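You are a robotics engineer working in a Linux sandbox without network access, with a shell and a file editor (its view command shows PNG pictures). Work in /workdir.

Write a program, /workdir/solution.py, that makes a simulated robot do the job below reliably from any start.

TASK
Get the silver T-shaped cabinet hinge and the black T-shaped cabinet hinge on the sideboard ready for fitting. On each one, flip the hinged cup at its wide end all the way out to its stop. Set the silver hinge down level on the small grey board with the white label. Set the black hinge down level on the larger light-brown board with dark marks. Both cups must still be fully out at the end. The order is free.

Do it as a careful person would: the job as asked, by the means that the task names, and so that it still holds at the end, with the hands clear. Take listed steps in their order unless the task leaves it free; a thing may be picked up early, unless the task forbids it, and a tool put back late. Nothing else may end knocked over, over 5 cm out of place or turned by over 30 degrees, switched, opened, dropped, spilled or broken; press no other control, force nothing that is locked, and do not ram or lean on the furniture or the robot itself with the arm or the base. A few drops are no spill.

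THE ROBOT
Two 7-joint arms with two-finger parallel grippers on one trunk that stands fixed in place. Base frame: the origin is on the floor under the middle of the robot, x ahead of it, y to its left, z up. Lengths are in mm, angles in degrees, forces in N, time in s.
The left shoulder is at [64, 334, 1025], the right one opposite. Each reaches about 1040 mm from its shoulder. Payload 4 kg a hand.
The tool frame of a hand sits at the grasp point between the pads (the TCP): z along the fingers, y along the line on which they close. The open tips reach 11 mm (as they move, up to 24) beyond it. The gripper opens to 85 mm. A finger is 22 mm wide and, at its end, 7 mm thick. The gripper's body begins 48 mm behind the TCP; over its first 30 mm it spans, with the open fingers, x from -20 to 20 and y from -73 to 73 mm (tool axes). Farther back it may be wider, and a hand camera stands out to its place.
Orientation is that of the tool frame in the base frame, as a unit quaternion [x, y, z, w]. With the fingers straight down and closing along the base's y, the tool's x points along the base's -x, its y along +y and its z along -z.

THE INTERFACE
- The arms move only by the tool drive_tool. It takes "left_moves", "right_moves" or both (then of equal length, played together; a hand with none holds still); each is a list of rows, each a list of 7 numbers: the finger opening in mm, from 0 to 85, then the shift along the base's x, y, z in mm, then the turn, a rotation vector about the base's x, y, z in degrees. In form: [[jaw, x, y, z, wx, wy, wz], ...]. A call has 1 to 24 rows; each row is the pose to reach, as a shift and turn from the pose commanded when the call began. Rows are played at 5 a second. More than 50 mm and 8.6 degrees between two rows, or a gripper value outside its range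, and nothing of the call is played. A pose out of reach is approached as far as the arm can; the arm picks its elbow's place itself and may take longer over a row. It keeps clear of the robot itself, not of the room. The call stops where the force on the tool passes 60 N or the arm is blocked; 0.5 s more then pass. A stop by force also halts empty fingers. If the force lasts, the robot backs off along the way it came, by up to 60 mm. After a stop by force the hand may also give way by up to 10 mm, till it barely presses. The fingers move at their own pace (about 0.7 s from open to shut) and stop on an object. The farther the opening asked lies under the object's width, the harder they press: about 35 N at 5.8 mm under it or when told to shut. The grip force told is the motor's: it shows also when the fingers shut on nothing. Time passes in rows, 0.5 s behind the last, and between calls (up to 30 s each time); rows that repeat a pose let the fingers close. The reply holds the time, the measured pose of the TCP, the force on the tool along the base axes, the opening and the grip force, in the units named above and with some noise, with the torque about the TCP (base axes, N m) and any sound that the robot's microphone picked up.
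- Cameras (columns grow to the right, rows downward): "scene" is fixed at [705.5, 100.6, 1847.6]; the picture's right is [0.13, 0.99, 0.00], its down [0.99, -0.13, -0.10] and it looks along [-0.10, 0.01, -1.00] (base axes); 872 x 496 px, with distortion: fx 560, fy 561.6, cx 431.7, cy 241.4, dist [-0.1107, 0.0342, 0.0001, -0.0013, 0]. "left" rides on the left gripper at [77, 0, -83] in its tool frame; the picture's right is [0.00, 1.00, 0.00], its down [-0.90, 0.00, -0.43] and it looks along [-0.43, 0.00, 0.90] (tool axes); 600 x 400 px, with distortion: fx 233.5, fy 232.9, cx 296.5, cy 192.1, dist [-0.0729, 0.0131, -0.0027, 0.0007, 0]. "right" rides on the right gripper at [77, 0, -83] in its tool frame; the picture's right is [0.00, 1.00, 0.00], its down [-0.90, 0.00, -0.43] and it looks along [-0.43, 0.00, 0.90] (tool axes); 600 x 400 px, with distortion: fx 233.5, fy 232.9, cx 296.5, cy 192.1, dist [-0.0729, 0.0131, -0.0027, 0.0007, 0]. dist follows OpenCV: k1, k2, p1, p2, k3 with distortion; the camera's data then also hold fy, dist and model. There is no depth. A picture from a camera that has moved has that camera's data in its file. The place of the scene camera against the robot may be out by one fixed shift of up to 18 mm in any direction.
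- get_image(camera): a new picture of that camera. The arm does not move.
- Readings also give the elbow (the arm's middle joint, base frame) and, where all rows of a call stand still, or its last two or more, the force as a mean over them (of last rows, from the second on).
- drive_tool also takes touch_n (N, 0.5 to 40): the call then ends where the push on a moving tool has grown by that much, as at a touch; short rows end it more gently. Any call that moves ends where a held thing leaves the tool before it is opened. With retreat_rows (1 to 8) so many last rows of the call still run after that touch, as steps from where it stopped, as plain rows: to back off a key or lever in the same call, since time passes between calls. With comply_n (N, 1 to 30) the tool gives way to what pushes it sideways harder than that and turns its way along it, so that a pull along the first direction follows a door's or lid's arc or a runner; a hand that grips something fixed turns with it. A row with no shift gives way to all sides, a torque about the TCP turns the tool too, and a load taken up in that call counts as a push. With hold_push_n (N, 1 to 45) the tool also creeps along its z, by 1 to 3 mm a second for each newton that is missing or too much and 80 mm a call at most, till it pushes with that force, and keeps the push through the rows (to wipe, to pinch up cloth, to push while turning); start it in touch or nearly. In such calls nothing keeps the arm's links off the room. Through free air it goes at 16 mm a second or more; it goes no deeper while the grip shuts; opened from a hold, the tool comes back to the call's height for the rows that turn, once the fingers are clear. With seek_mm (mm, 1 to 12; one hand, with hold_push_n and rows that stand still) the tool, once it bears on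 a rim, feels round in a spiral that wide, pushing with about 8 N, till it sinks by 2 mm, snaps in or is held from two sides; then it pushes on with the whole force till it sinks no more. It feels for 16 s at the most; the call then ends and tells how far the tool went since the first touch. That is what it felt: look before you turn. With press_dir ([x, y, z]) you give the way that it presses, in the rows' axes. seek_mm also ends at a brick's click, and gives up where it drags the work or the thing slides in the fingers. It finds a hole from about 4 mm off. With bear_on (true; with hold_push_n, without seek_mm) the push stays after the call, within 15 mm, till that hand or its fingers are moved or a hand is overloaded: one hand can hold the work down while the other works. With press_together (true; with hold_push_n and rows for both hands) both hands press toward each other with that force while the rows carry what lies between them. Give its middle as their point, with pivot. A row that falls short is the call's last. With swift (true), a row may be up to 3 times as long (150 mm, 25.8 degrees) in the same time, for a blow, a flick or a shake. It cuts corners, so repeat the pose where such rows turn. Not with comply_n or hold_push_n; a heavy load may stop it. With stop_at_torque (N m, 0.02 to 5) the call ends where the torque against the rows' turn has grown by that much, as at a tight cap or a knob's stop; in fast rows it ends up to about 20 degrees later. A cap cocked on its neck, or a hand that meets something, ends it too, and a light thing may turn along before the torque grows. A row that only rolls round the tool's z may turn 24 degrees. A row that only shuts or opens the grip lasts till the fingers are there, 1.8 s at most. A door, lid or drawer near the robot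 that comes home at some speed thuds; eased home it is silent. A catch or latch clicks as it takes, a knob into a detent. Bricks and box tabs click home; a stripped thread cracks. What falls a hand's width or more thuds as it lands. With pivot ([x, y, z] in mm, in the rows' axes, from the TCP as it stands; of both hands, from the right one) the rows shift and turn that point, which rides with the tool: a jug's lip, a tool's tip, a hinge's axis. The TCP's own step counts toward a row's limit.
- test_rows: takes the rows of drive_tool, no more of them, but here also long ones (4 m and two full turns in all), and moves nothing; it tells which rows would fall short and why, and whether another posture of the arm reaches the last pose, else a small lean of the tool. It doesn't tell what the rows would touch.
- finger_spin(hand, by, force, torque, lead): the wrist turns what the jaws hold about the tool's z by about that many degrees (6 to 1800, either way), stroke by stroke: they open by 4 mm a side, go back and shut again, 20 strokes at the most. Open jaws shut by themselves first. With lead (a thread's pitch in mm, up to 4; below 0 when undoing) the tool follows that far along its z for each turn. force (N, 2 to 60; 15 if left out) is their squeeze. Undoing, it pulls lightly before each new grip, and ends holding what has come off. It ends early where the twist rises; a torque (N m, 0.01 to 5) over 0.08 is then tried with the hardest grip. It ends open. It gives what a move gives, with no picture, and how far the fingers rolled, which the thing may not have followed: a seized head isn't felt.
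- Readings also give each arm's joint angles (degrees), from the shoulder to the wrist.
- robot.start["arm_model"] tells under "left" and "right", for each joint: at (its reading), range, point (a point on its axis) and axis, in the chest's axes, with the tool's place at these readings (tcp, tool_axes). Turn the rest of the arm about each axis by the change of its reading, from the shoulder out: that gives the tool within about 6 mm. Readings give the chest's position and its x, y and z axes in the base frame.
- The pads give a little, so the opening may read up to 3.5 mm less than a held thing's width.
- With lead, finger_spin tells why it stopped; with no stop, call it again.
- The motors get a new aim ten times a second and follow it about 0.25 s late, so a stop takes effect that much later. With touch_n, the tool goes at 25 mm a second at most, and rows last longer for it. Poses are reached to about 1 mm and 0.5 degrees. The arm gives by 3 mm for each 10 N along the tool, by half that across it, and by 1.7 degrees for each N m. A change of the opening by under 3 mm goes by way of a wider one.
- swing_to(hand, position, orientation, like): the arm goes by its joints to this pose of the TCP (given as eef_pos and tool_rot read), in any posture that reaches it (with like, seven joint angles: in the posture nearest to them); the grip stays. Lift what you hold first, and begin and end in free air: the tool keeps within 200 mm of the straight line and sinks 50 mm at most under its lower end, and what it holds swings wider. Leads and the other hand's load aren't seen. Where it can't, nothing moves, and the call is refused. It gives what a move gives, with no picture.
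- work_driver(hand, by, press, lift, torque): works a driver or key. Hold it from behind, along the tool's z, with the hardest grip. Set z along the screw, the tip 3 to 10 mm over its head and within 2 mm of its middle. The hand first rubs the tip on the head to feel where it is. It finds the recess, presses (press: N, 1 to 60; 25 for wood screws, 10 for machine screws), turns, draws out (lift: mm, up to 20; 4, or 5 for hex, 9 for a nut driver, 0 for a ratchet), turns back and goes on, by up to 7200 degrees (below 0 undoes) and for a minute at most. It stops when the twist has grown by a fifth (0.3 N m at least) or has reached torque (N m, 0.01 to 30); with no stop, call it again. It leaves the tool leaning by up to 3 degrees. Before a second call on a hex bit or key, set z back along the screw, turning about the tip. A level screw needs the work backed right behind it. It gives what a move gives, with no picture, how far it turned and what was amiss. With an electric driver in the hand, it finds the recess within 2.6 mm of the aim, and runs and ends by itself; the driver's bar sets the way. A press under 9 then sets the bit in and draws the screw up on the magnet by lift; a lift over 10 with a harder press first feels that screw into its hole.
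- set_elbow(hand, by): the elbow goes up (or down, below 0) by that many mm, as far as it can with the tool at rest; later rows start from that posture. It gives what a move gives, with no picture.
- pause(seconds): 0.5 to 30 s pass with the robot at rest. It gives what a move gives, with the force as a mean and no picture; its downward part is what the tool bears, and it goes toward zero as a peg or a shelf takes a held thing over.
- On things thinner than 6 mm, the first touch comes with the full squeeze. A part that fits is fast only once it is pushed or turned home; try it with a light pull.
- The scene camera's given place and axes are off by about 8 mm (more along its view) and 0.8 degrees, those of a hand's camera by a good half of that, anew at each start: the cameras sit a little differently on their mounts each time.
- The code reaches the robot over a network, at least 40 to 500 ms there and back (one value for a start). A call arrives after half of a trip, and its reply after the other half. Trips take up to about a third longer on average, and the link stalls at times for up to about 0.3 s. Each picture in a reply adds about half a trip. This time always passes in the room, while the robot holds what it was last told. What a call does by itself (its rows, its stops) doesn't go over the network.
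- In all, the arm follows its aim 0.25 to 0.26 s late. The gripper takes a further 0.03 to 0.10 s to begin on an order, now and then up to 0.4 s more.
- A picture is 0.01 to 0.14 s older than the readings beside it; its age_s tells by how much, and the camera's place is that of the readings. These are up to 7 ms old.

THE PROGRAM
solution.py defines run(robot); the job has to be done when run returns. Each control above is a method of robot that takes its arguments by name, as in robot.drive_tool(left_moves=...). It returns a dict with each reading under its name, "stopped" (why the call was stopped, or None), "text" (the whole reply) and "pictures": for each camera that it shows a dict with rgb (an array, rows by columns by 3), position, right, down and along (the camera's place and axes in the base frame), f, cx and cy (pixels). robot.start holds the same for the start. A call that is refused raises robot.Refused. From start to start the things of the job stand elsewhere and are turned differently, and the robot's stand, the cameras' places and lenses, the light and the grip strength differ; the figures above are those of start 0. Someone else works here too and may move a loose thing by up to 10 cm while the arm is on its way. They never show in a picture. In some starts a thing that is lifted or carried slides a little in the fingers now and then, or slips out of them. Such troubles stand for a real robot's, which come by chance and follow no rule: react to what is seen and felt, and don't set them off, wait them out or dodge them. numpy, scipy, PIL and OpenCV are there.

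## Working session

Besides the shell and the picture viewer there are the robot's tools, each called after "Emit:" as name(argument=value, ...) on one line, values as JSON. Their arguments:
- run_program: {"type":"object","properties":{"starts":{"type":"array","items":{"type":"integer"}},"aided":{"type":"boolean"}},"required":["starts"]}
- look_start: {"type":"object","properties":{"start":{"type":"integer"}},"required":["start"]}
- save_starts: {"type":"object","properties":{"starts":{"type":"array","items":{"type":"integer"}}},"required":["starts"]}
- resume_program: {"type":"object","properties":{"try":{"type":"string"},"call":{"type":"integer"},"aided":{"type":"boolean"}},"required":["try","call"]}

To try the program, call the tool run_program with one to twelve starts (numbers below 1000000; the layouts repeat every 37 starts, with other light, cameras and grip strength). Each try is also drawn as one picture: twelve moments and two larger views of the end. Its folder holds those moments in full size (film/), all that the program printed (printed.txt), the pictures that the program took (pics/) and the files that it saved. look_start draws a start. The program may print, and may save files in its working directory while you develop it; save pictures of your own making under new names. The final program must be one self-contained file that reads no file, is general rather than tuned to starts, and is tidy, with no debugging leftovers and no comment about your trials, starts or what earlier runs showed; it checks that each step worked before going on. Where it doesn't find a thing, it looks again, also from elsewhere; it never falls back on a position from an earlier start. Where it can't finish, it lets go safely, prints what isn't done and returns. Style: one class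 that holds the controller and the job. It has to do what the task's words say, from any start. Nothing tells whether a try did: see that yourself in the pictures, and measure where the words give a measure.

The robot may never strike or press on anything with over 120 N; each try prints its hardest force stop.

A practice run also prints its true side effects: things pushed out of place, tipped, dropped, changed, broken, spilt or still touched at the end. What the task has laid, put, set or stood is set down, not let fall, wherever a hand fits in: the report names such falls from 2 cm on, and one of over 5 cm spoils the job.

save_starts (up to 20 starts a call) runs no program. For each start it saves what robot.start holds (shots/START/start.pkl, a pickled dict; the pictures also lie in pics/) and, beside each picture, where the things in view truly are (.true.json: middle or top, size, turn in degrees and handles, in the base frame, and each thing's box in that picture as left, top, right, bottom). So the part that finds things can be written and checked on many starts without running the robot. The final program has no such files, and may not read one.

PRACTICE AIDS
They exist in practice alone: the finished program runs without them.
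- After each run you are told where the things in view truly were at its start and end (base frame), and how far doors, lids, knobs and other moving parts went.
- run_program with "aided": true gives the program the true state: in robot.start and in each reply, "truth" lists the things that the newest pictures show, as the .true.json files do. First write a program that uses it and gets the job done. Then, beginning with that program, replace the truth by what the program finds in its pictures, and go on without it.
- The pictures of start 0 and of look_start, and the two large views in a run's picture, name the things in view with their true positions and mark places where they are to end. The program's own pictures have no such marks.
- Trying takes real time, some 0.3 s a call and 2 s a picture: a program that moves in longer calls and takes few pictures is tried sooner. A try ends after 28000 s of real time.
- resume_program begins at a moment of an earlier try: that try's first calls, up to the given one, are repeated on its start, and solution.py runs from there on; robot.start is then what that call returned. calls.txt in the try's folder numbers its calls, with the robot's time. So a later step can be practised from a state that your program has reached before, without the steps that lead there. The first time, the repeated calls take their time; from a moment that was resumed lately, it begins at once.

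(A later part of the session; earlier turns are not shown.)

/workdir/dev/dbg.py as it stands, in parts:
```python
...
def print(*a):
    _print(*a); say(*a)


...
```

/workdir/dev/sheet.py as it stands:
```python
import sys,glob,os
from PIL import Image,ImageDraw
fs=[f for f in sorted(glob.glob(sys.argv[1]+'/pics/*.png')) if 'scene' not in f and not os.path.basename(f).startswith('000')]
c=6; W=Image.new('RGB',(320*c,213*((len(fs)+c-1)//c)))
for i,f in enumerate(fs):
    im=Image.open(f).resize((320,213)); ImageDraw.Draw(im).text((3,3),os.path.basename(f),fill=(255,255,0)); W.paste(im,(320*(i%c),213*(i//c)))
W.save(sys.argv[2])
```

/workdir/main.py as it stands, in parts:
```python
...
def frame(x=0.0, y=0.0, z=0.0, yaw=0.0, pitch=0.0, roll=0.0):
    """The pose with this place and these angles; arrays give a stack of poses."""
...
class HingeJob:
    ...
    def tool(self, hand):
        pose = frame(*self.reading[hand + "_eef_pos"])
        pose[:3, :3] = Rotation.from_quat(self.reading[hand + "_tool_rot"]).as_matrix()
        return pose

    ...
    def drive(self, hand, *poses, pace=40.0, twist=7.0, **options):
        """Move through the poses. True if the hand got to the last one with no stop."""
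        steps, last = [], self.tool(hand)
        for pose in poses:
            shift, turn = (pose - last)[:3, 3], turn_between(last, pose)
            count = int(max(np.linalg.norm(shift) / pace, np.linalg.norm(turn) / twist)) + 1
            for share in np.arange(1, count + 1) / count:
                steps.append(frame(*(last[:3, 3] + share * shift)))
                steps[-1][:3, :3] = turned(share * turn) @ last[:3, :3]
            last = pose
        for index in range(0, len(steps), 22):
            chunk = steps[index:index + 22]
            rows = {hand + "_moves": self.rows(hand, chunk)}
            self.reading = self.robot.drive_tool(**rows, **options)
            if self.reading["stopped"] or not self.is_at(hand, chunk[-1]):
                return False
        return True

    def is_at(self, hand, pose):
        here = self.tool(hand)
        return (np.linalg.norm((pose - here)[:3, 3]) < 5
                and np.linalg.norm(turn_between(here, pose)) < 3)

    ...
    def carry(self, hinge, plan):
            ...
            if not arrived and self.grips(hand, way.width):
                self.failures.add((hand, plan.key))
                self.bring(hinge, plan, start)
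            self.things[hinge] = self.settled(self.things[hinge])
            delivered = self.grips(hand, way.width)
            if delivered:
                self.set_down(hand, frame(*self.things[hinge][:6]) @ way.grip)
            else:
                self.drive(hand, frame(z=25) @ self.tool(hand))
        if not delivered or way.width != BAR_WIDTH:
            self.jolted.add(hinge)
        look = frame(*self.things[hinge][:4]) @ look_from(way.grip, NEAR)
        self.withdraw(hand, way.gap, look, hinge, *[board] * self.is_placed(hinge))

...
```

View /tmp/s24.png

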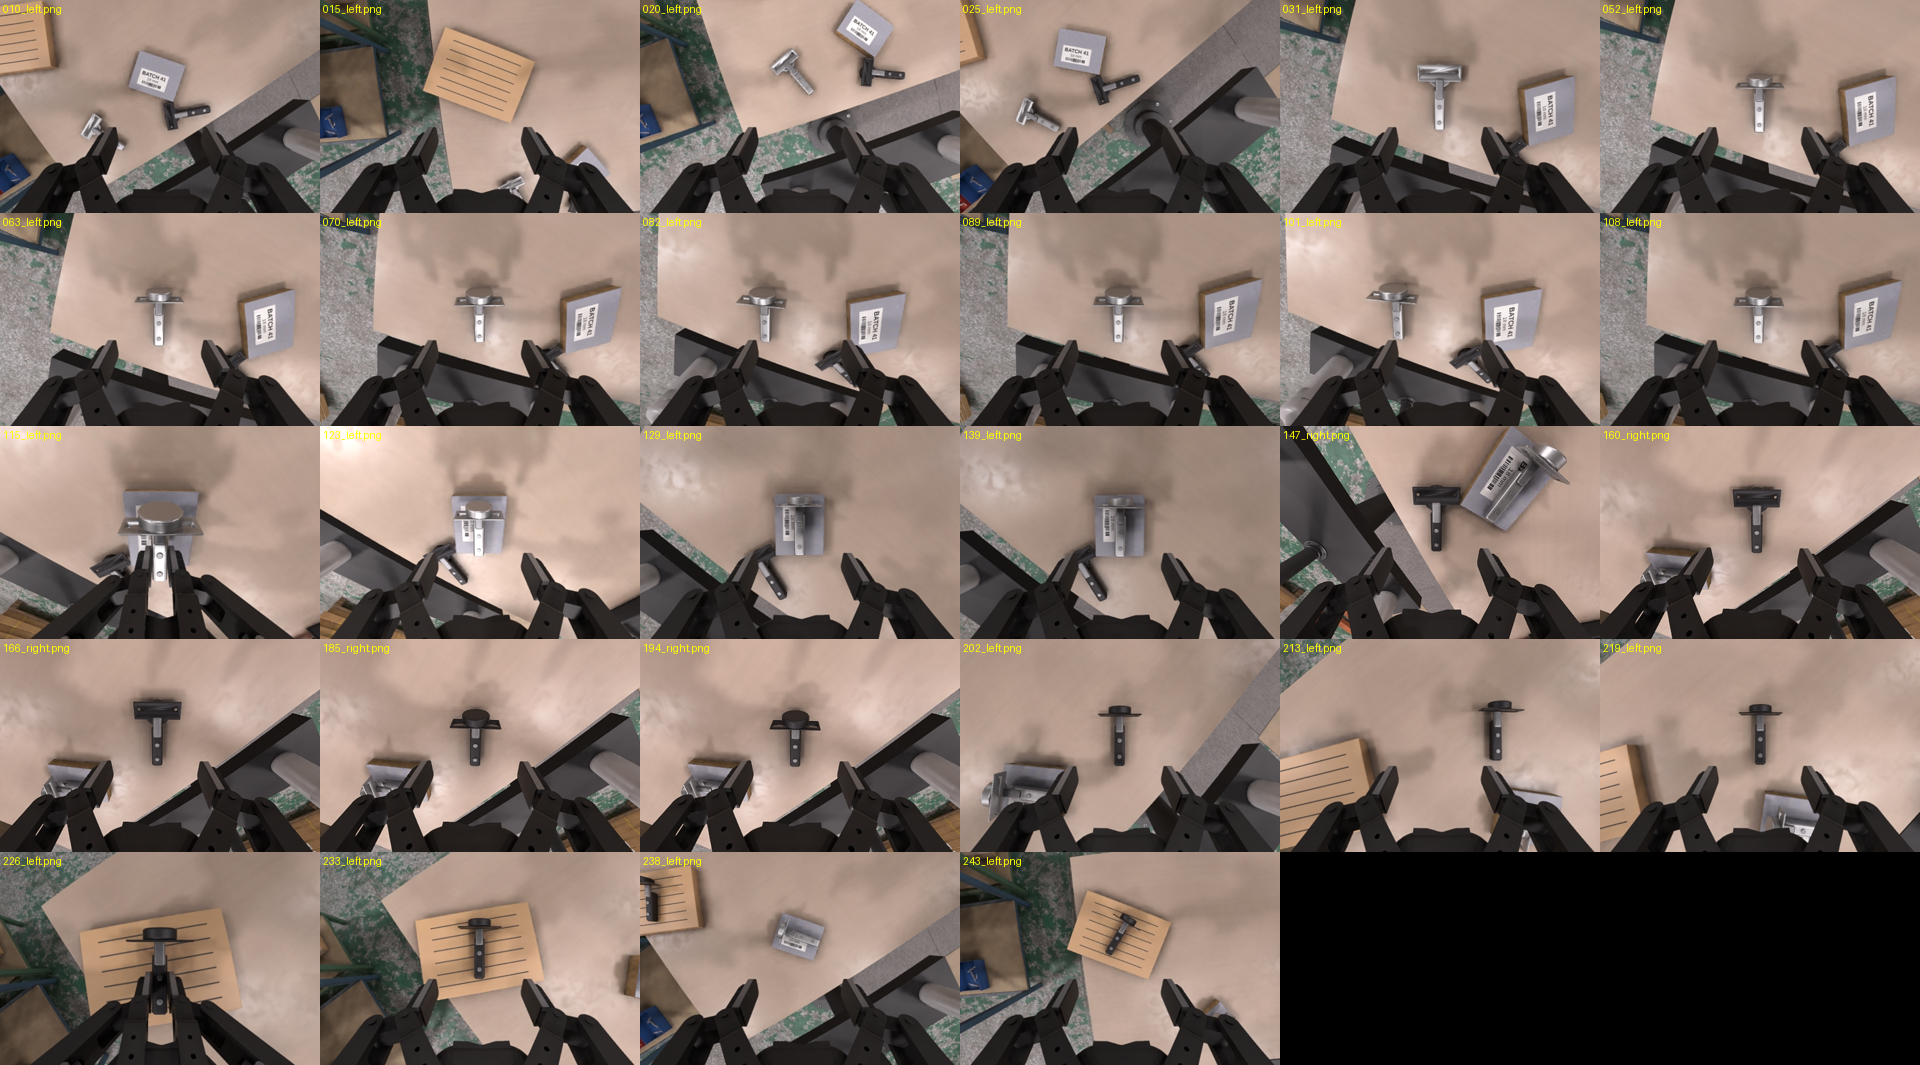

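View /tmp/s25.png

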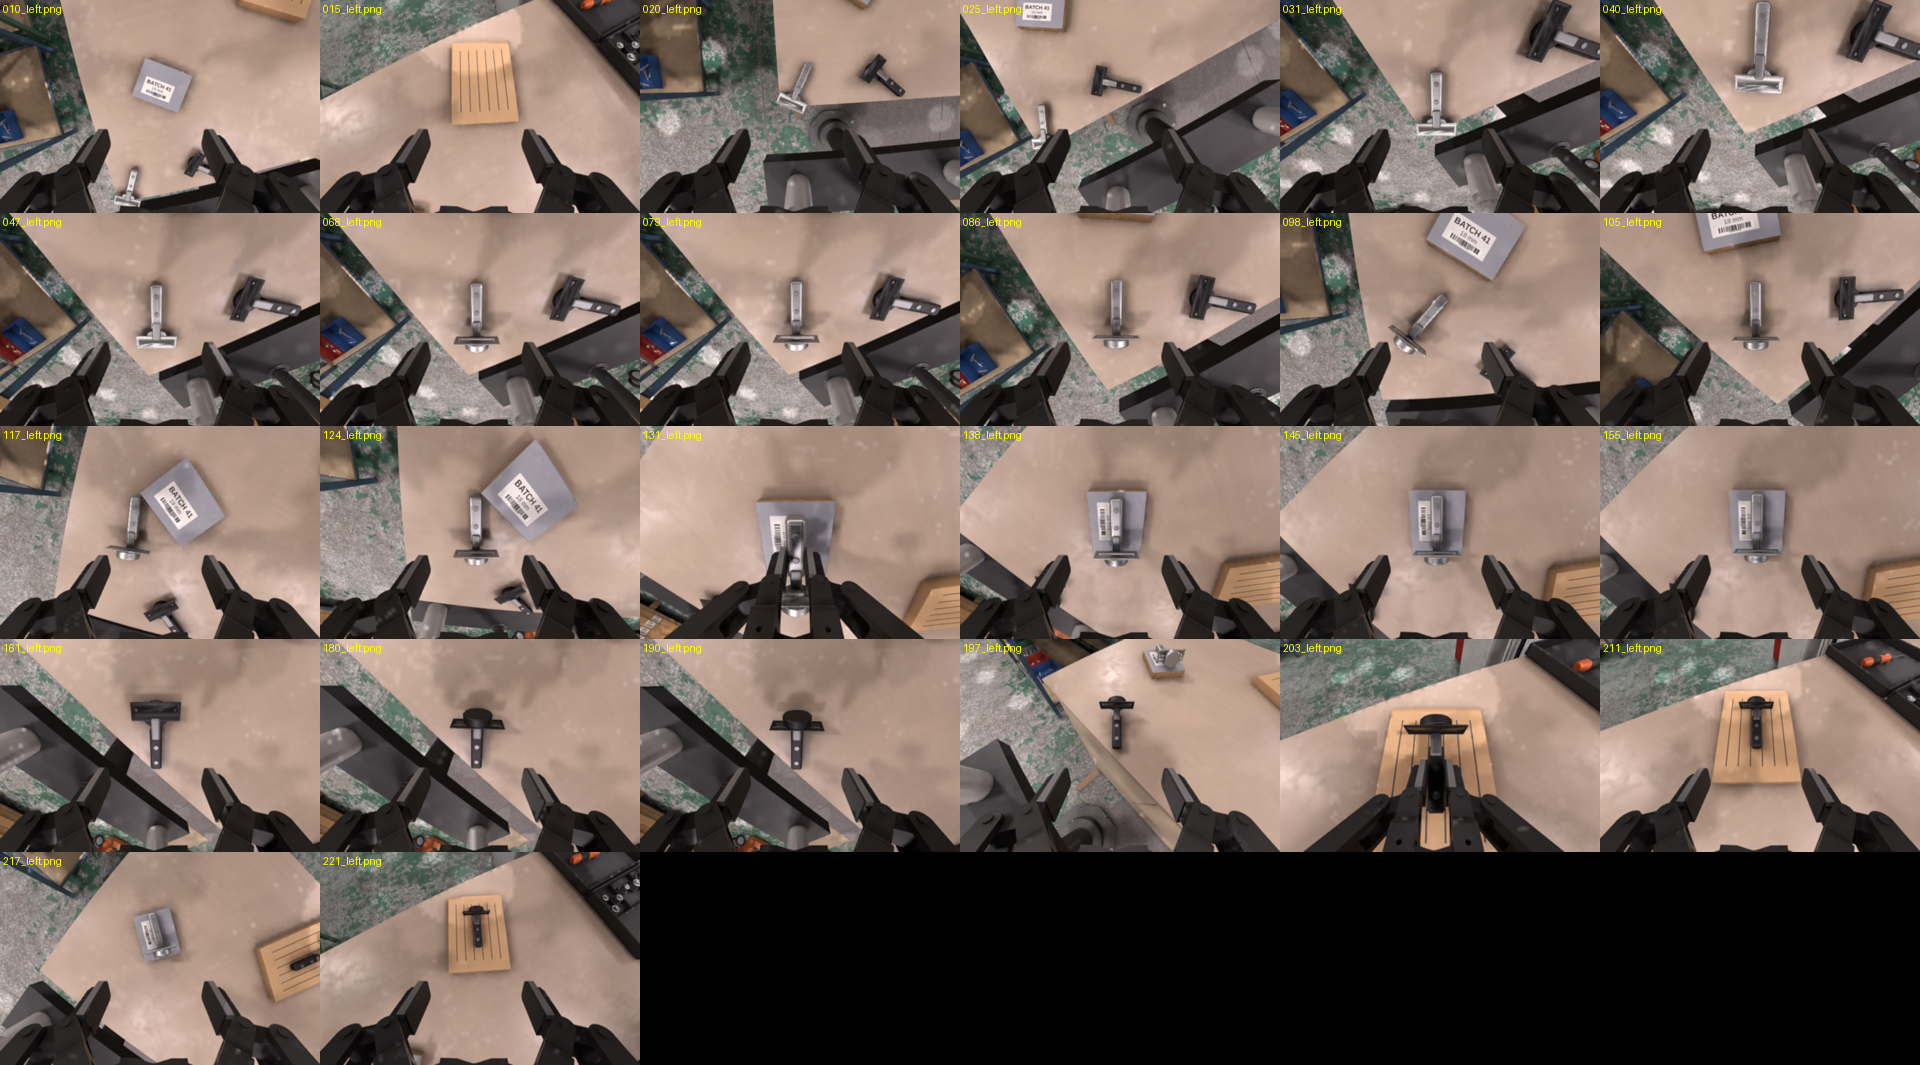

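```bash
cd /workdir && python3 - <<'EOF'
s=open('main.py').read()
a="""                return True
        self.failures.add((plan.hand, plan.key))
        return False

    def withdraw("""
assert s.count(a)==1
s=s.replace(a,"""                return True
        print(f"The {plan.hand} hand missed its grip.")
        self.failures.add((plan.hand, plan.key))
        return False

    def withdraw(""")
a="""            else:
                self.drive(hand, frame(z=25) @ self.tool(hand))
"""
assert s.count(a)==1
s=s.replace(a,"""            else:
                print(f"The {hinge} slipped out of the fingers.")
                self.drive(hand, frame(z=25) @ self.tool(hand))
""")
open('main.py','w').write(s)
EOF
diff dev/main_v6.py main.py; awk 'length>100' main.py; cp main.py dev/main_v7.py; cp main.py solution.py; python3 -c "import solution"
```

```text
54a55,56
>     [[6.1, 66.8, -32.1], [6.2, 61.5, -30.5]],
>     [[7.2, 55.7, -19.0], [7.1, 55.7, -11.0]],
559c561
<         shifts = box(*[np.arange(-12, 12.1, 1.2)] * 3)
---
>         shifts = box(*[np.arange(-15, 15.1, 1.2)] * 3)
571c573,574
<             found, weight = places + offset[:, None] * normals, strength > 0.12
---
>             found, seen = places + offset[:, None] * normals, places[:, 1] < len(light) - 4
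>             weight = seen & (strength > 0.12)
579c582,583
<         worse_half = on_edge.reshape(len(share), 2, -1).mean((0, 2)).min()
---
>         hits, counts = np.reshape([on_edge, seen], (2, len(share), 2, -1)).sum((1, 3))
>         worse_half = (hits / counts).min()
1168a1173
>         print(f"The {plan.hand} hand missed its grip.")
1264a1270
>                 print(f"The {hinge} slipped out of the fingers.")
```

Emit:
run_program(starts=[26,27,28,29,30,31], aided=false)

```text
start 26: the program ran to its end; ended at 378 s after 144 calls; force stops 0; side effects: none; picture: runs/022_start26/film.png
truly, at the start (base frame, mm): cup hinge cup middle [589.0, 345.0, 927.0], turned to -0.0 degrees (shut 0.0, open 100.0); cup hinge middle [586.0, 292.0, 927.0], turned -93.0 degrees; board coupon middle [751.0, 80.0, 929.0], turned -166.0 degrees; cup hinge cup middle [624.0, 22.0, 927.0], turned to -0.0 degrees (shut 0.0, open 100.0); cup hinge middle [644.0, -27.0, 927.0], turned -67.0 degrees; rough beech front middle [917.0, 222.0, 930.0], turned 0.0 degrees
truly, at the end (base frame, mm): cup hinge cup middle [785.0, 87.0, 962.0], turned to 100.0 degrees (shut 0.0, open 100.0); cup hinge middle [737.0, 76.0, 945.0], turned -166.0 degrees; board coupon middle [751.0, 80.0, 929.0], turned -166.0 degrees; cup hinge cup middle [885.0, 231.0, 964.0], turned to 100.0 degrees (shut 0.0, open 100.0); cup hinge middle [931.0, 214.0, 947.0], turned -21.0 degrees; rough beech front middle [917.0, 222.0, 930.0], turned 0.0 degrees
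truly, parts that move: cup hinge cup turns from 0 (shut) to 100 (open) degrees: -0 at the start, -0 to 76.5 on the way, 76.5 at the end; cup hinge cup turns from 0 (shut) to 100 (open) degrees: -0 at the start, -0 to -0 on the way, -0 at the end; cup hinge cup turns from 0 (shut) to 100 (open) degrees: 37.1 at the start, 37.1 to 37.2 on the way, 37.2 at the end; cup hinge cup turns from 0 (shut) to 100 (open) degrees: 37.2 at the start, 37.2 to 37.2 on the way, 37.2 at the end; cup hinge cup turns from 0 (shut) to 100 (open) degrees: 76.4 at the start, 76.4 to 76.4 on the way, 76.4 at the end; cup hinge cup turns from 0 (shut) to 100 (open) degrees: 76.5 at the start, 76.5 to 76.5 on the way, 76.5 at the end; cup hinge cup turns from 0 (shut) to 100 (open) degrees: 100 at the start, 100 to 100 on the way, 100 at the end; cup hinge cup turns from 0 (shut) to 100 (open) degrees: 100 at the start, 100 to 100 on the way, 100 at the end
The left hand missed its grip.

start 27: the program ran to its end; ended at 879 s after 275 calls; force stops 0; side effects: none; picture: runs/022_start27/film.png
truly, at the start (base frame, mm): cup hinge cup middle [686.0, 162.0, 927.0], turned to -0.0 degrees (shut 0.0, open 100.0); cup hinge middle [688.0, 109.0, 927.0], turned -88.0 degrees; board coupon middle [704.0, -63.0, 929.0], turned 140.0 degrees; cup hinge cup middle [540.0, -147.0, 927.0], turned to -0.0 degrees (shut 0.0, open 100.0); cup hinge middle [588.0, -169.0, 927.0], turned -25.0 degrees; rough beech front middle [994.0, 5.0, 930.0], turned -53.0 degrees
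truly, at the end (base frame, mm): cup hinge cup middle [676.0, -39.0, 962.0], turned to 100.0 degrees (shut 0.0, open 100.0); cup hinge middle [715.0, -70.0, 945.0], turned -39.0 degrees; board coupon middle [704.0, -63.0, 929.0], turned 140.0 degrees; cup hinge cup middle [934.0, -12.0, 964.0], turned to 100.0 degrees (shut 0.0, open 100.0); cup hinge middle [978.0, 10.0, 947.0], turned 27.0 degrees; rough beech front middle [994.0, 5.0, 930.0], turned -53.0 degrees
truly, parts that move: cup hinge cup turns from 0 (shut) to 100 (open) degrees: -0 at the start, -0 to -0 on the way, 0 at the end; cup hinge cup turns from 0 (shut) to 100 (open) degrees: -0 at the start, -0 to -0 on the way, 0 at the end; left case latch turns from 0 (shut) to 100 (open) degrees: 100 at the start, 100 to 100 on the way, 100 at the end; cup hinge cup turns from 0 (shut) to 100 (open) degrees: 36.3 at the start, 36.3 to 36.3 on the way, 36.3 at the end; cup hinge cup turns from 0 (shut) to 100 (open) degrees: 36.3 at the start, 36.3 to 36.3 on the way, 36.3 at the end; cup hinge cup turns from 0 (shut) to 100 (open) degrees: 36.3 at the start, 36.3 to 36.3 on the way, 36.3 at the end; cup hinge cup turns from 0 (shut) to 100 (open) degrees: 36.3 at the start, 36.3 to 36.3 on the way, 36.3 at the end; cup hinge cup turns from 0 (shut) to 100 (open) degrees: 73.8 at the start, 73.8 to 73.8 on the way, 73.8 at the end
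The silver hinge slipped out of the fingers.
The black hinge slipped out of the fingers.
The black hinge slipped out of the fingers.
The black hinge slipped out of the fingers.
The black hinge slipped out of the fingers.

start 28: the program ran to its end; ended at 270 s after 133 calls; force stops 0; side effects: none; picture: runs/022_start28/film.png
truly, at the start (base frame, mm): cup hinge cup middle [497.0, 176.0, 927.0], turned to -0.0 degrees (shut 0.0, open 100.0); cup hinge middle [541.0, 147.0, 927.0], turned -33.0 degrees; board coupon middle [674.0, -73.0, 929.0], turned -84.0 degrees; cup hinge cup middle [479.0, -110.0, 927.0], turned to -0.0 degrees (shut 0.0, open 100.0); cup hinge middle [515.0, -149.0, 927.0], turned -48.0 degrees; rough beech front middle [776.0, 161.0, 930.0], turned -128.0 degrees; left case latch middle [587.0, -447.0, 934.0], turned to 100.0 degrees (shut 0.0, open 100.0)
truly, at the end (base frame, mm): cup hinge cup middle [655.0, -37.0, 962.0], turned to 100.0 degrees (shut 0.0, open 100.0); cup hinge middle [677.0, -81.0, 945.0], turned -63.0 degrees; board coupon middle [674.0, -73.0, 929.0], turned -84.0 degrees; cup hinge cup middle [743.0, 178.0, 964.0], turned to 100.0 degrees (shut 0.0, open 100.0); cup hinge middle [787.0, 155.0, 947.0], turned -28.0 degrees; rough beech front middle [776.0, 161.0, 930.0], turned -128.0 degrees
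truly, parts that move: cup hinge cup turns from 0 (shut) to 100 (open) degrees: -0 at the start, -0 to -0 on the way, -0 at the end; cup hinge cup turns from 0 (shut) to 100 (open) degrees: -0 at the start, -0 to -0 on the way, 0 at the end; left case latch turns from 0 (shut) to 100 (open) degrees: 100 at the start, 100 to 100 on the way, 100 at the end; cup hinge cup turns from 0 (shut) to 100 (open) degrees: 36.1 at the start, 36.1 to 36.1 on the way, 36.1 at the end; cup hinge cup turns from 0 (shut) to 100 (open) degrees: 36.6 at the start, 36.6 to 36.6 on the way, 36.6 at the end; cup hinge cup turns from 0 (shut) to 100 (open) degrees: 36.6 at the start, 36.6 to 36.6 on the way, 36.6 at the end; cup hinge cup turns from 0 (shut) to 100 (open) degrees: 73.4 at the start, 73.4 to 73.4 on the way, 73.4 at the end; cup hinge cup turns from 0 (shut) to 100 (open) degrees: 73.5 at the start, 73.5 to 73.5 on the way, 73.5 at the end

start 29: the program ran to its end; ended at 438 s after 166 calls; force stops 0; side effects: none; picture: runs/022_start29/film.png
truly, at the start (base frame, mm): cup hinge cup middle [425.0, 122.0, 927.0], turned to -0.0 degrees (shut 0.0, open 100.0); cup hinge middle [475.0, 105.0, 927.0], turned -19.0 degrees; board coupon middle [568.0, -111.0, 929.0], turned 86.0 degrees; cup hinge cup middle [717.0, -163.0, 927.0], turned to -0.0 degrees (shut 0.0, open 100.0); cup hinge middle [737.0, -211.0, 927.0], turned -68.0 degrees; rough beech front middle [954.0, 96.0, 930.0], turned -58.0 degrees; left case latch middle [587.0, -547.0, 934.0], turned to 100.0 degrees (shut 0.0, open 100.0)
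truly, at the end (base frame, mm): cup hinge cup middle [569.0, -74.0, 962.0], turned to 100.0 degrees (shut 0.0, open 100.0); cup hinge middle [567.0, -123.0, 945.0], turned -93.0 degrees; board coupon middle [568.0, -111.0, 929.0], turned 86.0 degrees; cup hinge cup middle [989.0, 85.0, 964.0], turned to 100.0 degrees (shut 0.0, open 100.0); cup hinge middle [942.0, 101.0, 947.0], turned 161.0 degrees; rough beech front middle [954.0, 96.0, 930.0], turned -58.0 degrees
truly, parts that move: cup hinge cup turns from 0 (shut) to 100 (open) degrees: -0 at the start, -0 to -0 on the way, -0 at the end; cup hinge cup turns from 0 (shut) to 100 (open) degrees: -0 at the start, -0 to -0 on the way, -0 at the end; left case latch turns from 0 (shut) to 100 (open) degrees: 100 at the start, 100 to 100 on the way, 100 at the end; cup hinge cup turns from 0 (shut) to 100 (open) degrees: -0 at the start, -0 to -0 on the way, -0 at the end; cup hinge cup turns from 0 (shut) to 100 (open) degrees: 0 at the start, 0 to 0 on the way, 0 at the end; cup hinge cup turns from 0 (shut) to 100 (open) degrees: 37.1 at the start, 37.1 to 37.1 on the way, 37.1 at the end; cup hinge cup turns from 0 (shut) to 100 (open) degrees: 37.2 at the start, 37.2 to 37.2 on the way, 37.2 at the end; cup hinge cup turns from 0 (shut) to 100 (open) degrees: 75 at the start, 75 to 75 on the way, 75 at the end
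The silver hinge slipped out of the fingers.

start 30: the program ran to its end; ended at 535 s after 274 calls; force stops 0; side effects: none; picture: runs/022_start30/film.png
truly, at the start (base frame, mm): cup hinge cup middle [541.0, -38.0, 927.0], turned to -0.0 degrees (shut 0.0, open 100.0); cup hinge middle [532.0, -90.0, 927.0], turned -100.0 degrees; board coupon middle [674.0, -34.0, 929.0], turned 67.0 degrees; cup hinge cup middle [626.0, -399.0, 927.0], turned to -0.0 degrees (shut 0.0, open 100.0); cup hinge middle [597.0, -444.0, 927.0], turned -123.0 degrees; rough beech front middle [936.0, -38.0, 930.0], turned -123.0 degrees; left case latch middle [587.0, -547.0, 934.0], turned to 100.0 degrees (shut 0.0, open 100.0); hex socket middle [760.0, -530.0, 936.0], turned -90.0 degrees
truly, at the end (base frame, mm): cup hinge cup middle [690.0, -2.0, 962.0], turned to 100.0 degrees (shut 0.0, open 100.0); cup hinge middle [671.0, -47.0, 945.0], turned -113.0 degrees; board coupon middle [674.0, -34.0, 929.0], turned 68.0 degrees; cup hinge cup middle [941.0, -27.0, 964.0], turned to 100.0 degrees (shut 0.0, open 100.0); cup hinge middle [893.0, -41.0, 947.0], turned -163.0 degrees; rough beech front middle [936.0, -38.0, 930.0], turned -123.0 degrees
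truly, parts that move: cup hinge cup turns from 0 (shut) to 100 (open) degrees: -0 at the start, -0 to 72 on the way, 72 at the end; cup hinge cup turns from 0 (shut) to 100 (open) degrees: -0 at the start, -0 to 74.3 on the way, 74.3 at the end; left case latch turns from 0 (shut) to 100 (open) degrees: 100 at the start, 100 to 100 on the way, 100 at the end; right case latch turns from 0 (shut) to 100 (open) degrees: 100 at the start, 100 to 100 on the way, 100 at the end; cup hinge cup turns from 0 (shut) to 100 (open) degrees: -0 at the start, -0 to -0 on the way, -0 at the end; cup hinge cup turns from 0 (shut) to 100 (open) degrees: 34.1 at the start, 34.1 to 34.1 on the way, 34.1 at the end; cup hinge cup turns from 0 (shut) to 100 (open) degrees: 34.1 at the start, 34.1 to 34.1 on the way, 34.1 at the end; cup hinge cup turns from 0 (shut) to 100 (open) degrees: 34.1 at the start, 34.1 to 34.1 on the way, 34.1 at the end

start 31: the program ran to its end; ended at 336 s after 165 calls; force stops 0; side effects: none; picture: runs/022_start31/film.png
truly, at the start (base frame, mm): cup hinge cup middle [597.0, 228.0, 927.0], turned to -0.0 degrees (shut 0.0, open 100.0); cup hinge middle [587.0, 176.0, 927.0], turned -101.0 degrees; board coupon middle [739.0, 143.0, 929.0], turned -113.0 degrees; cup hinge cup middle [490.0, -63.0, 927.0], turned to -0.0 degrees (shut 0.0, open 100.0); cup hinge middle [449.0, -96.0, 927.0], turned -141.0 degrees; rough beech front middle [887.0, -22.0, 930.0], turned 86.0 degrees; left case latch middle [537.0, -447.0, 934.0], turned to 100.0 degrees (shut 0.0, open 100.0); hex socket middle [710.0, -430.0, 936.0], turned -90.0 degrees; hex socket middle [750.0, -430.0, 936.0], turned -90.0 degrees
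truly, at the end (base frame, mm): cup hinge cup middle [706.0, 126.0, 962.0], turned to 100.0 degrees (shut 0.0, open 100.0); cup hinge middle [750.0, 149.0, 945.0], turned 27.0 degrees; board coupon middle [739.0, 143.0, 929.0], turned -113.0 degrees; cup hinge cup middle [923.0, -32.0, 964.0], turned to 99.7 degrees (shut 0.0, open 100.0); cup hinge middle [875.0, -20.0, 947.0], turned 166.0 degrees; rough beech front middle [887.0, -22.0, 930.0], turned 86.0 degrees
truly, parts that move: cup hinge cup turns from 0 (shut) to 100 (open) degrees: -0 at the start, -0 to 88.8 on the way, 88.8 at the end; cup hinge cup turns from 0 (shut) to 100 (open) degrees: -0 at the start, -0 to -0 on the way, -0 at the end; left case latch turns from 0 (shut) to 100 (open) degrees: 100 at the start, 100 to 100 on the way, 100 at the end; cup hinge cup turns from 0 (shut) to 100 (open) degrees: 0 at the start, 0 to 72.7 on the way, 72.7 at the end; cup hinge cup turns from 0 (shut) to 100 (open) degrees: 36.7 at the start, 36.7 to 36.7 on the way, 36.7 at the end; cup hinge cup turns from 0 (shut) to 100 (open) degrees: 72.7 at the start, 72.7 to 72.7 on the way, 72.7 at the end; cup hinge cup turns from 0 (shut) to 100 (open) degrees: 88.8 at the start, 88.8 to 88.8 on the way, 88.8 at the end; cup hinge cup turns from 0 (shut) to 100 (open) degrees: 88.8 at the start, 88.8 to 88.8 on the way, 88.8 at the end
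The black hinge slipped out of the fingers.
```

```bash
cd /workdir; python3 dev/sheet.py runs/022_start27 /tmp/s27.png; python3 dev/sheet.py runs/022_start30 /tmp/s30.png
```

```text
(no output)
```

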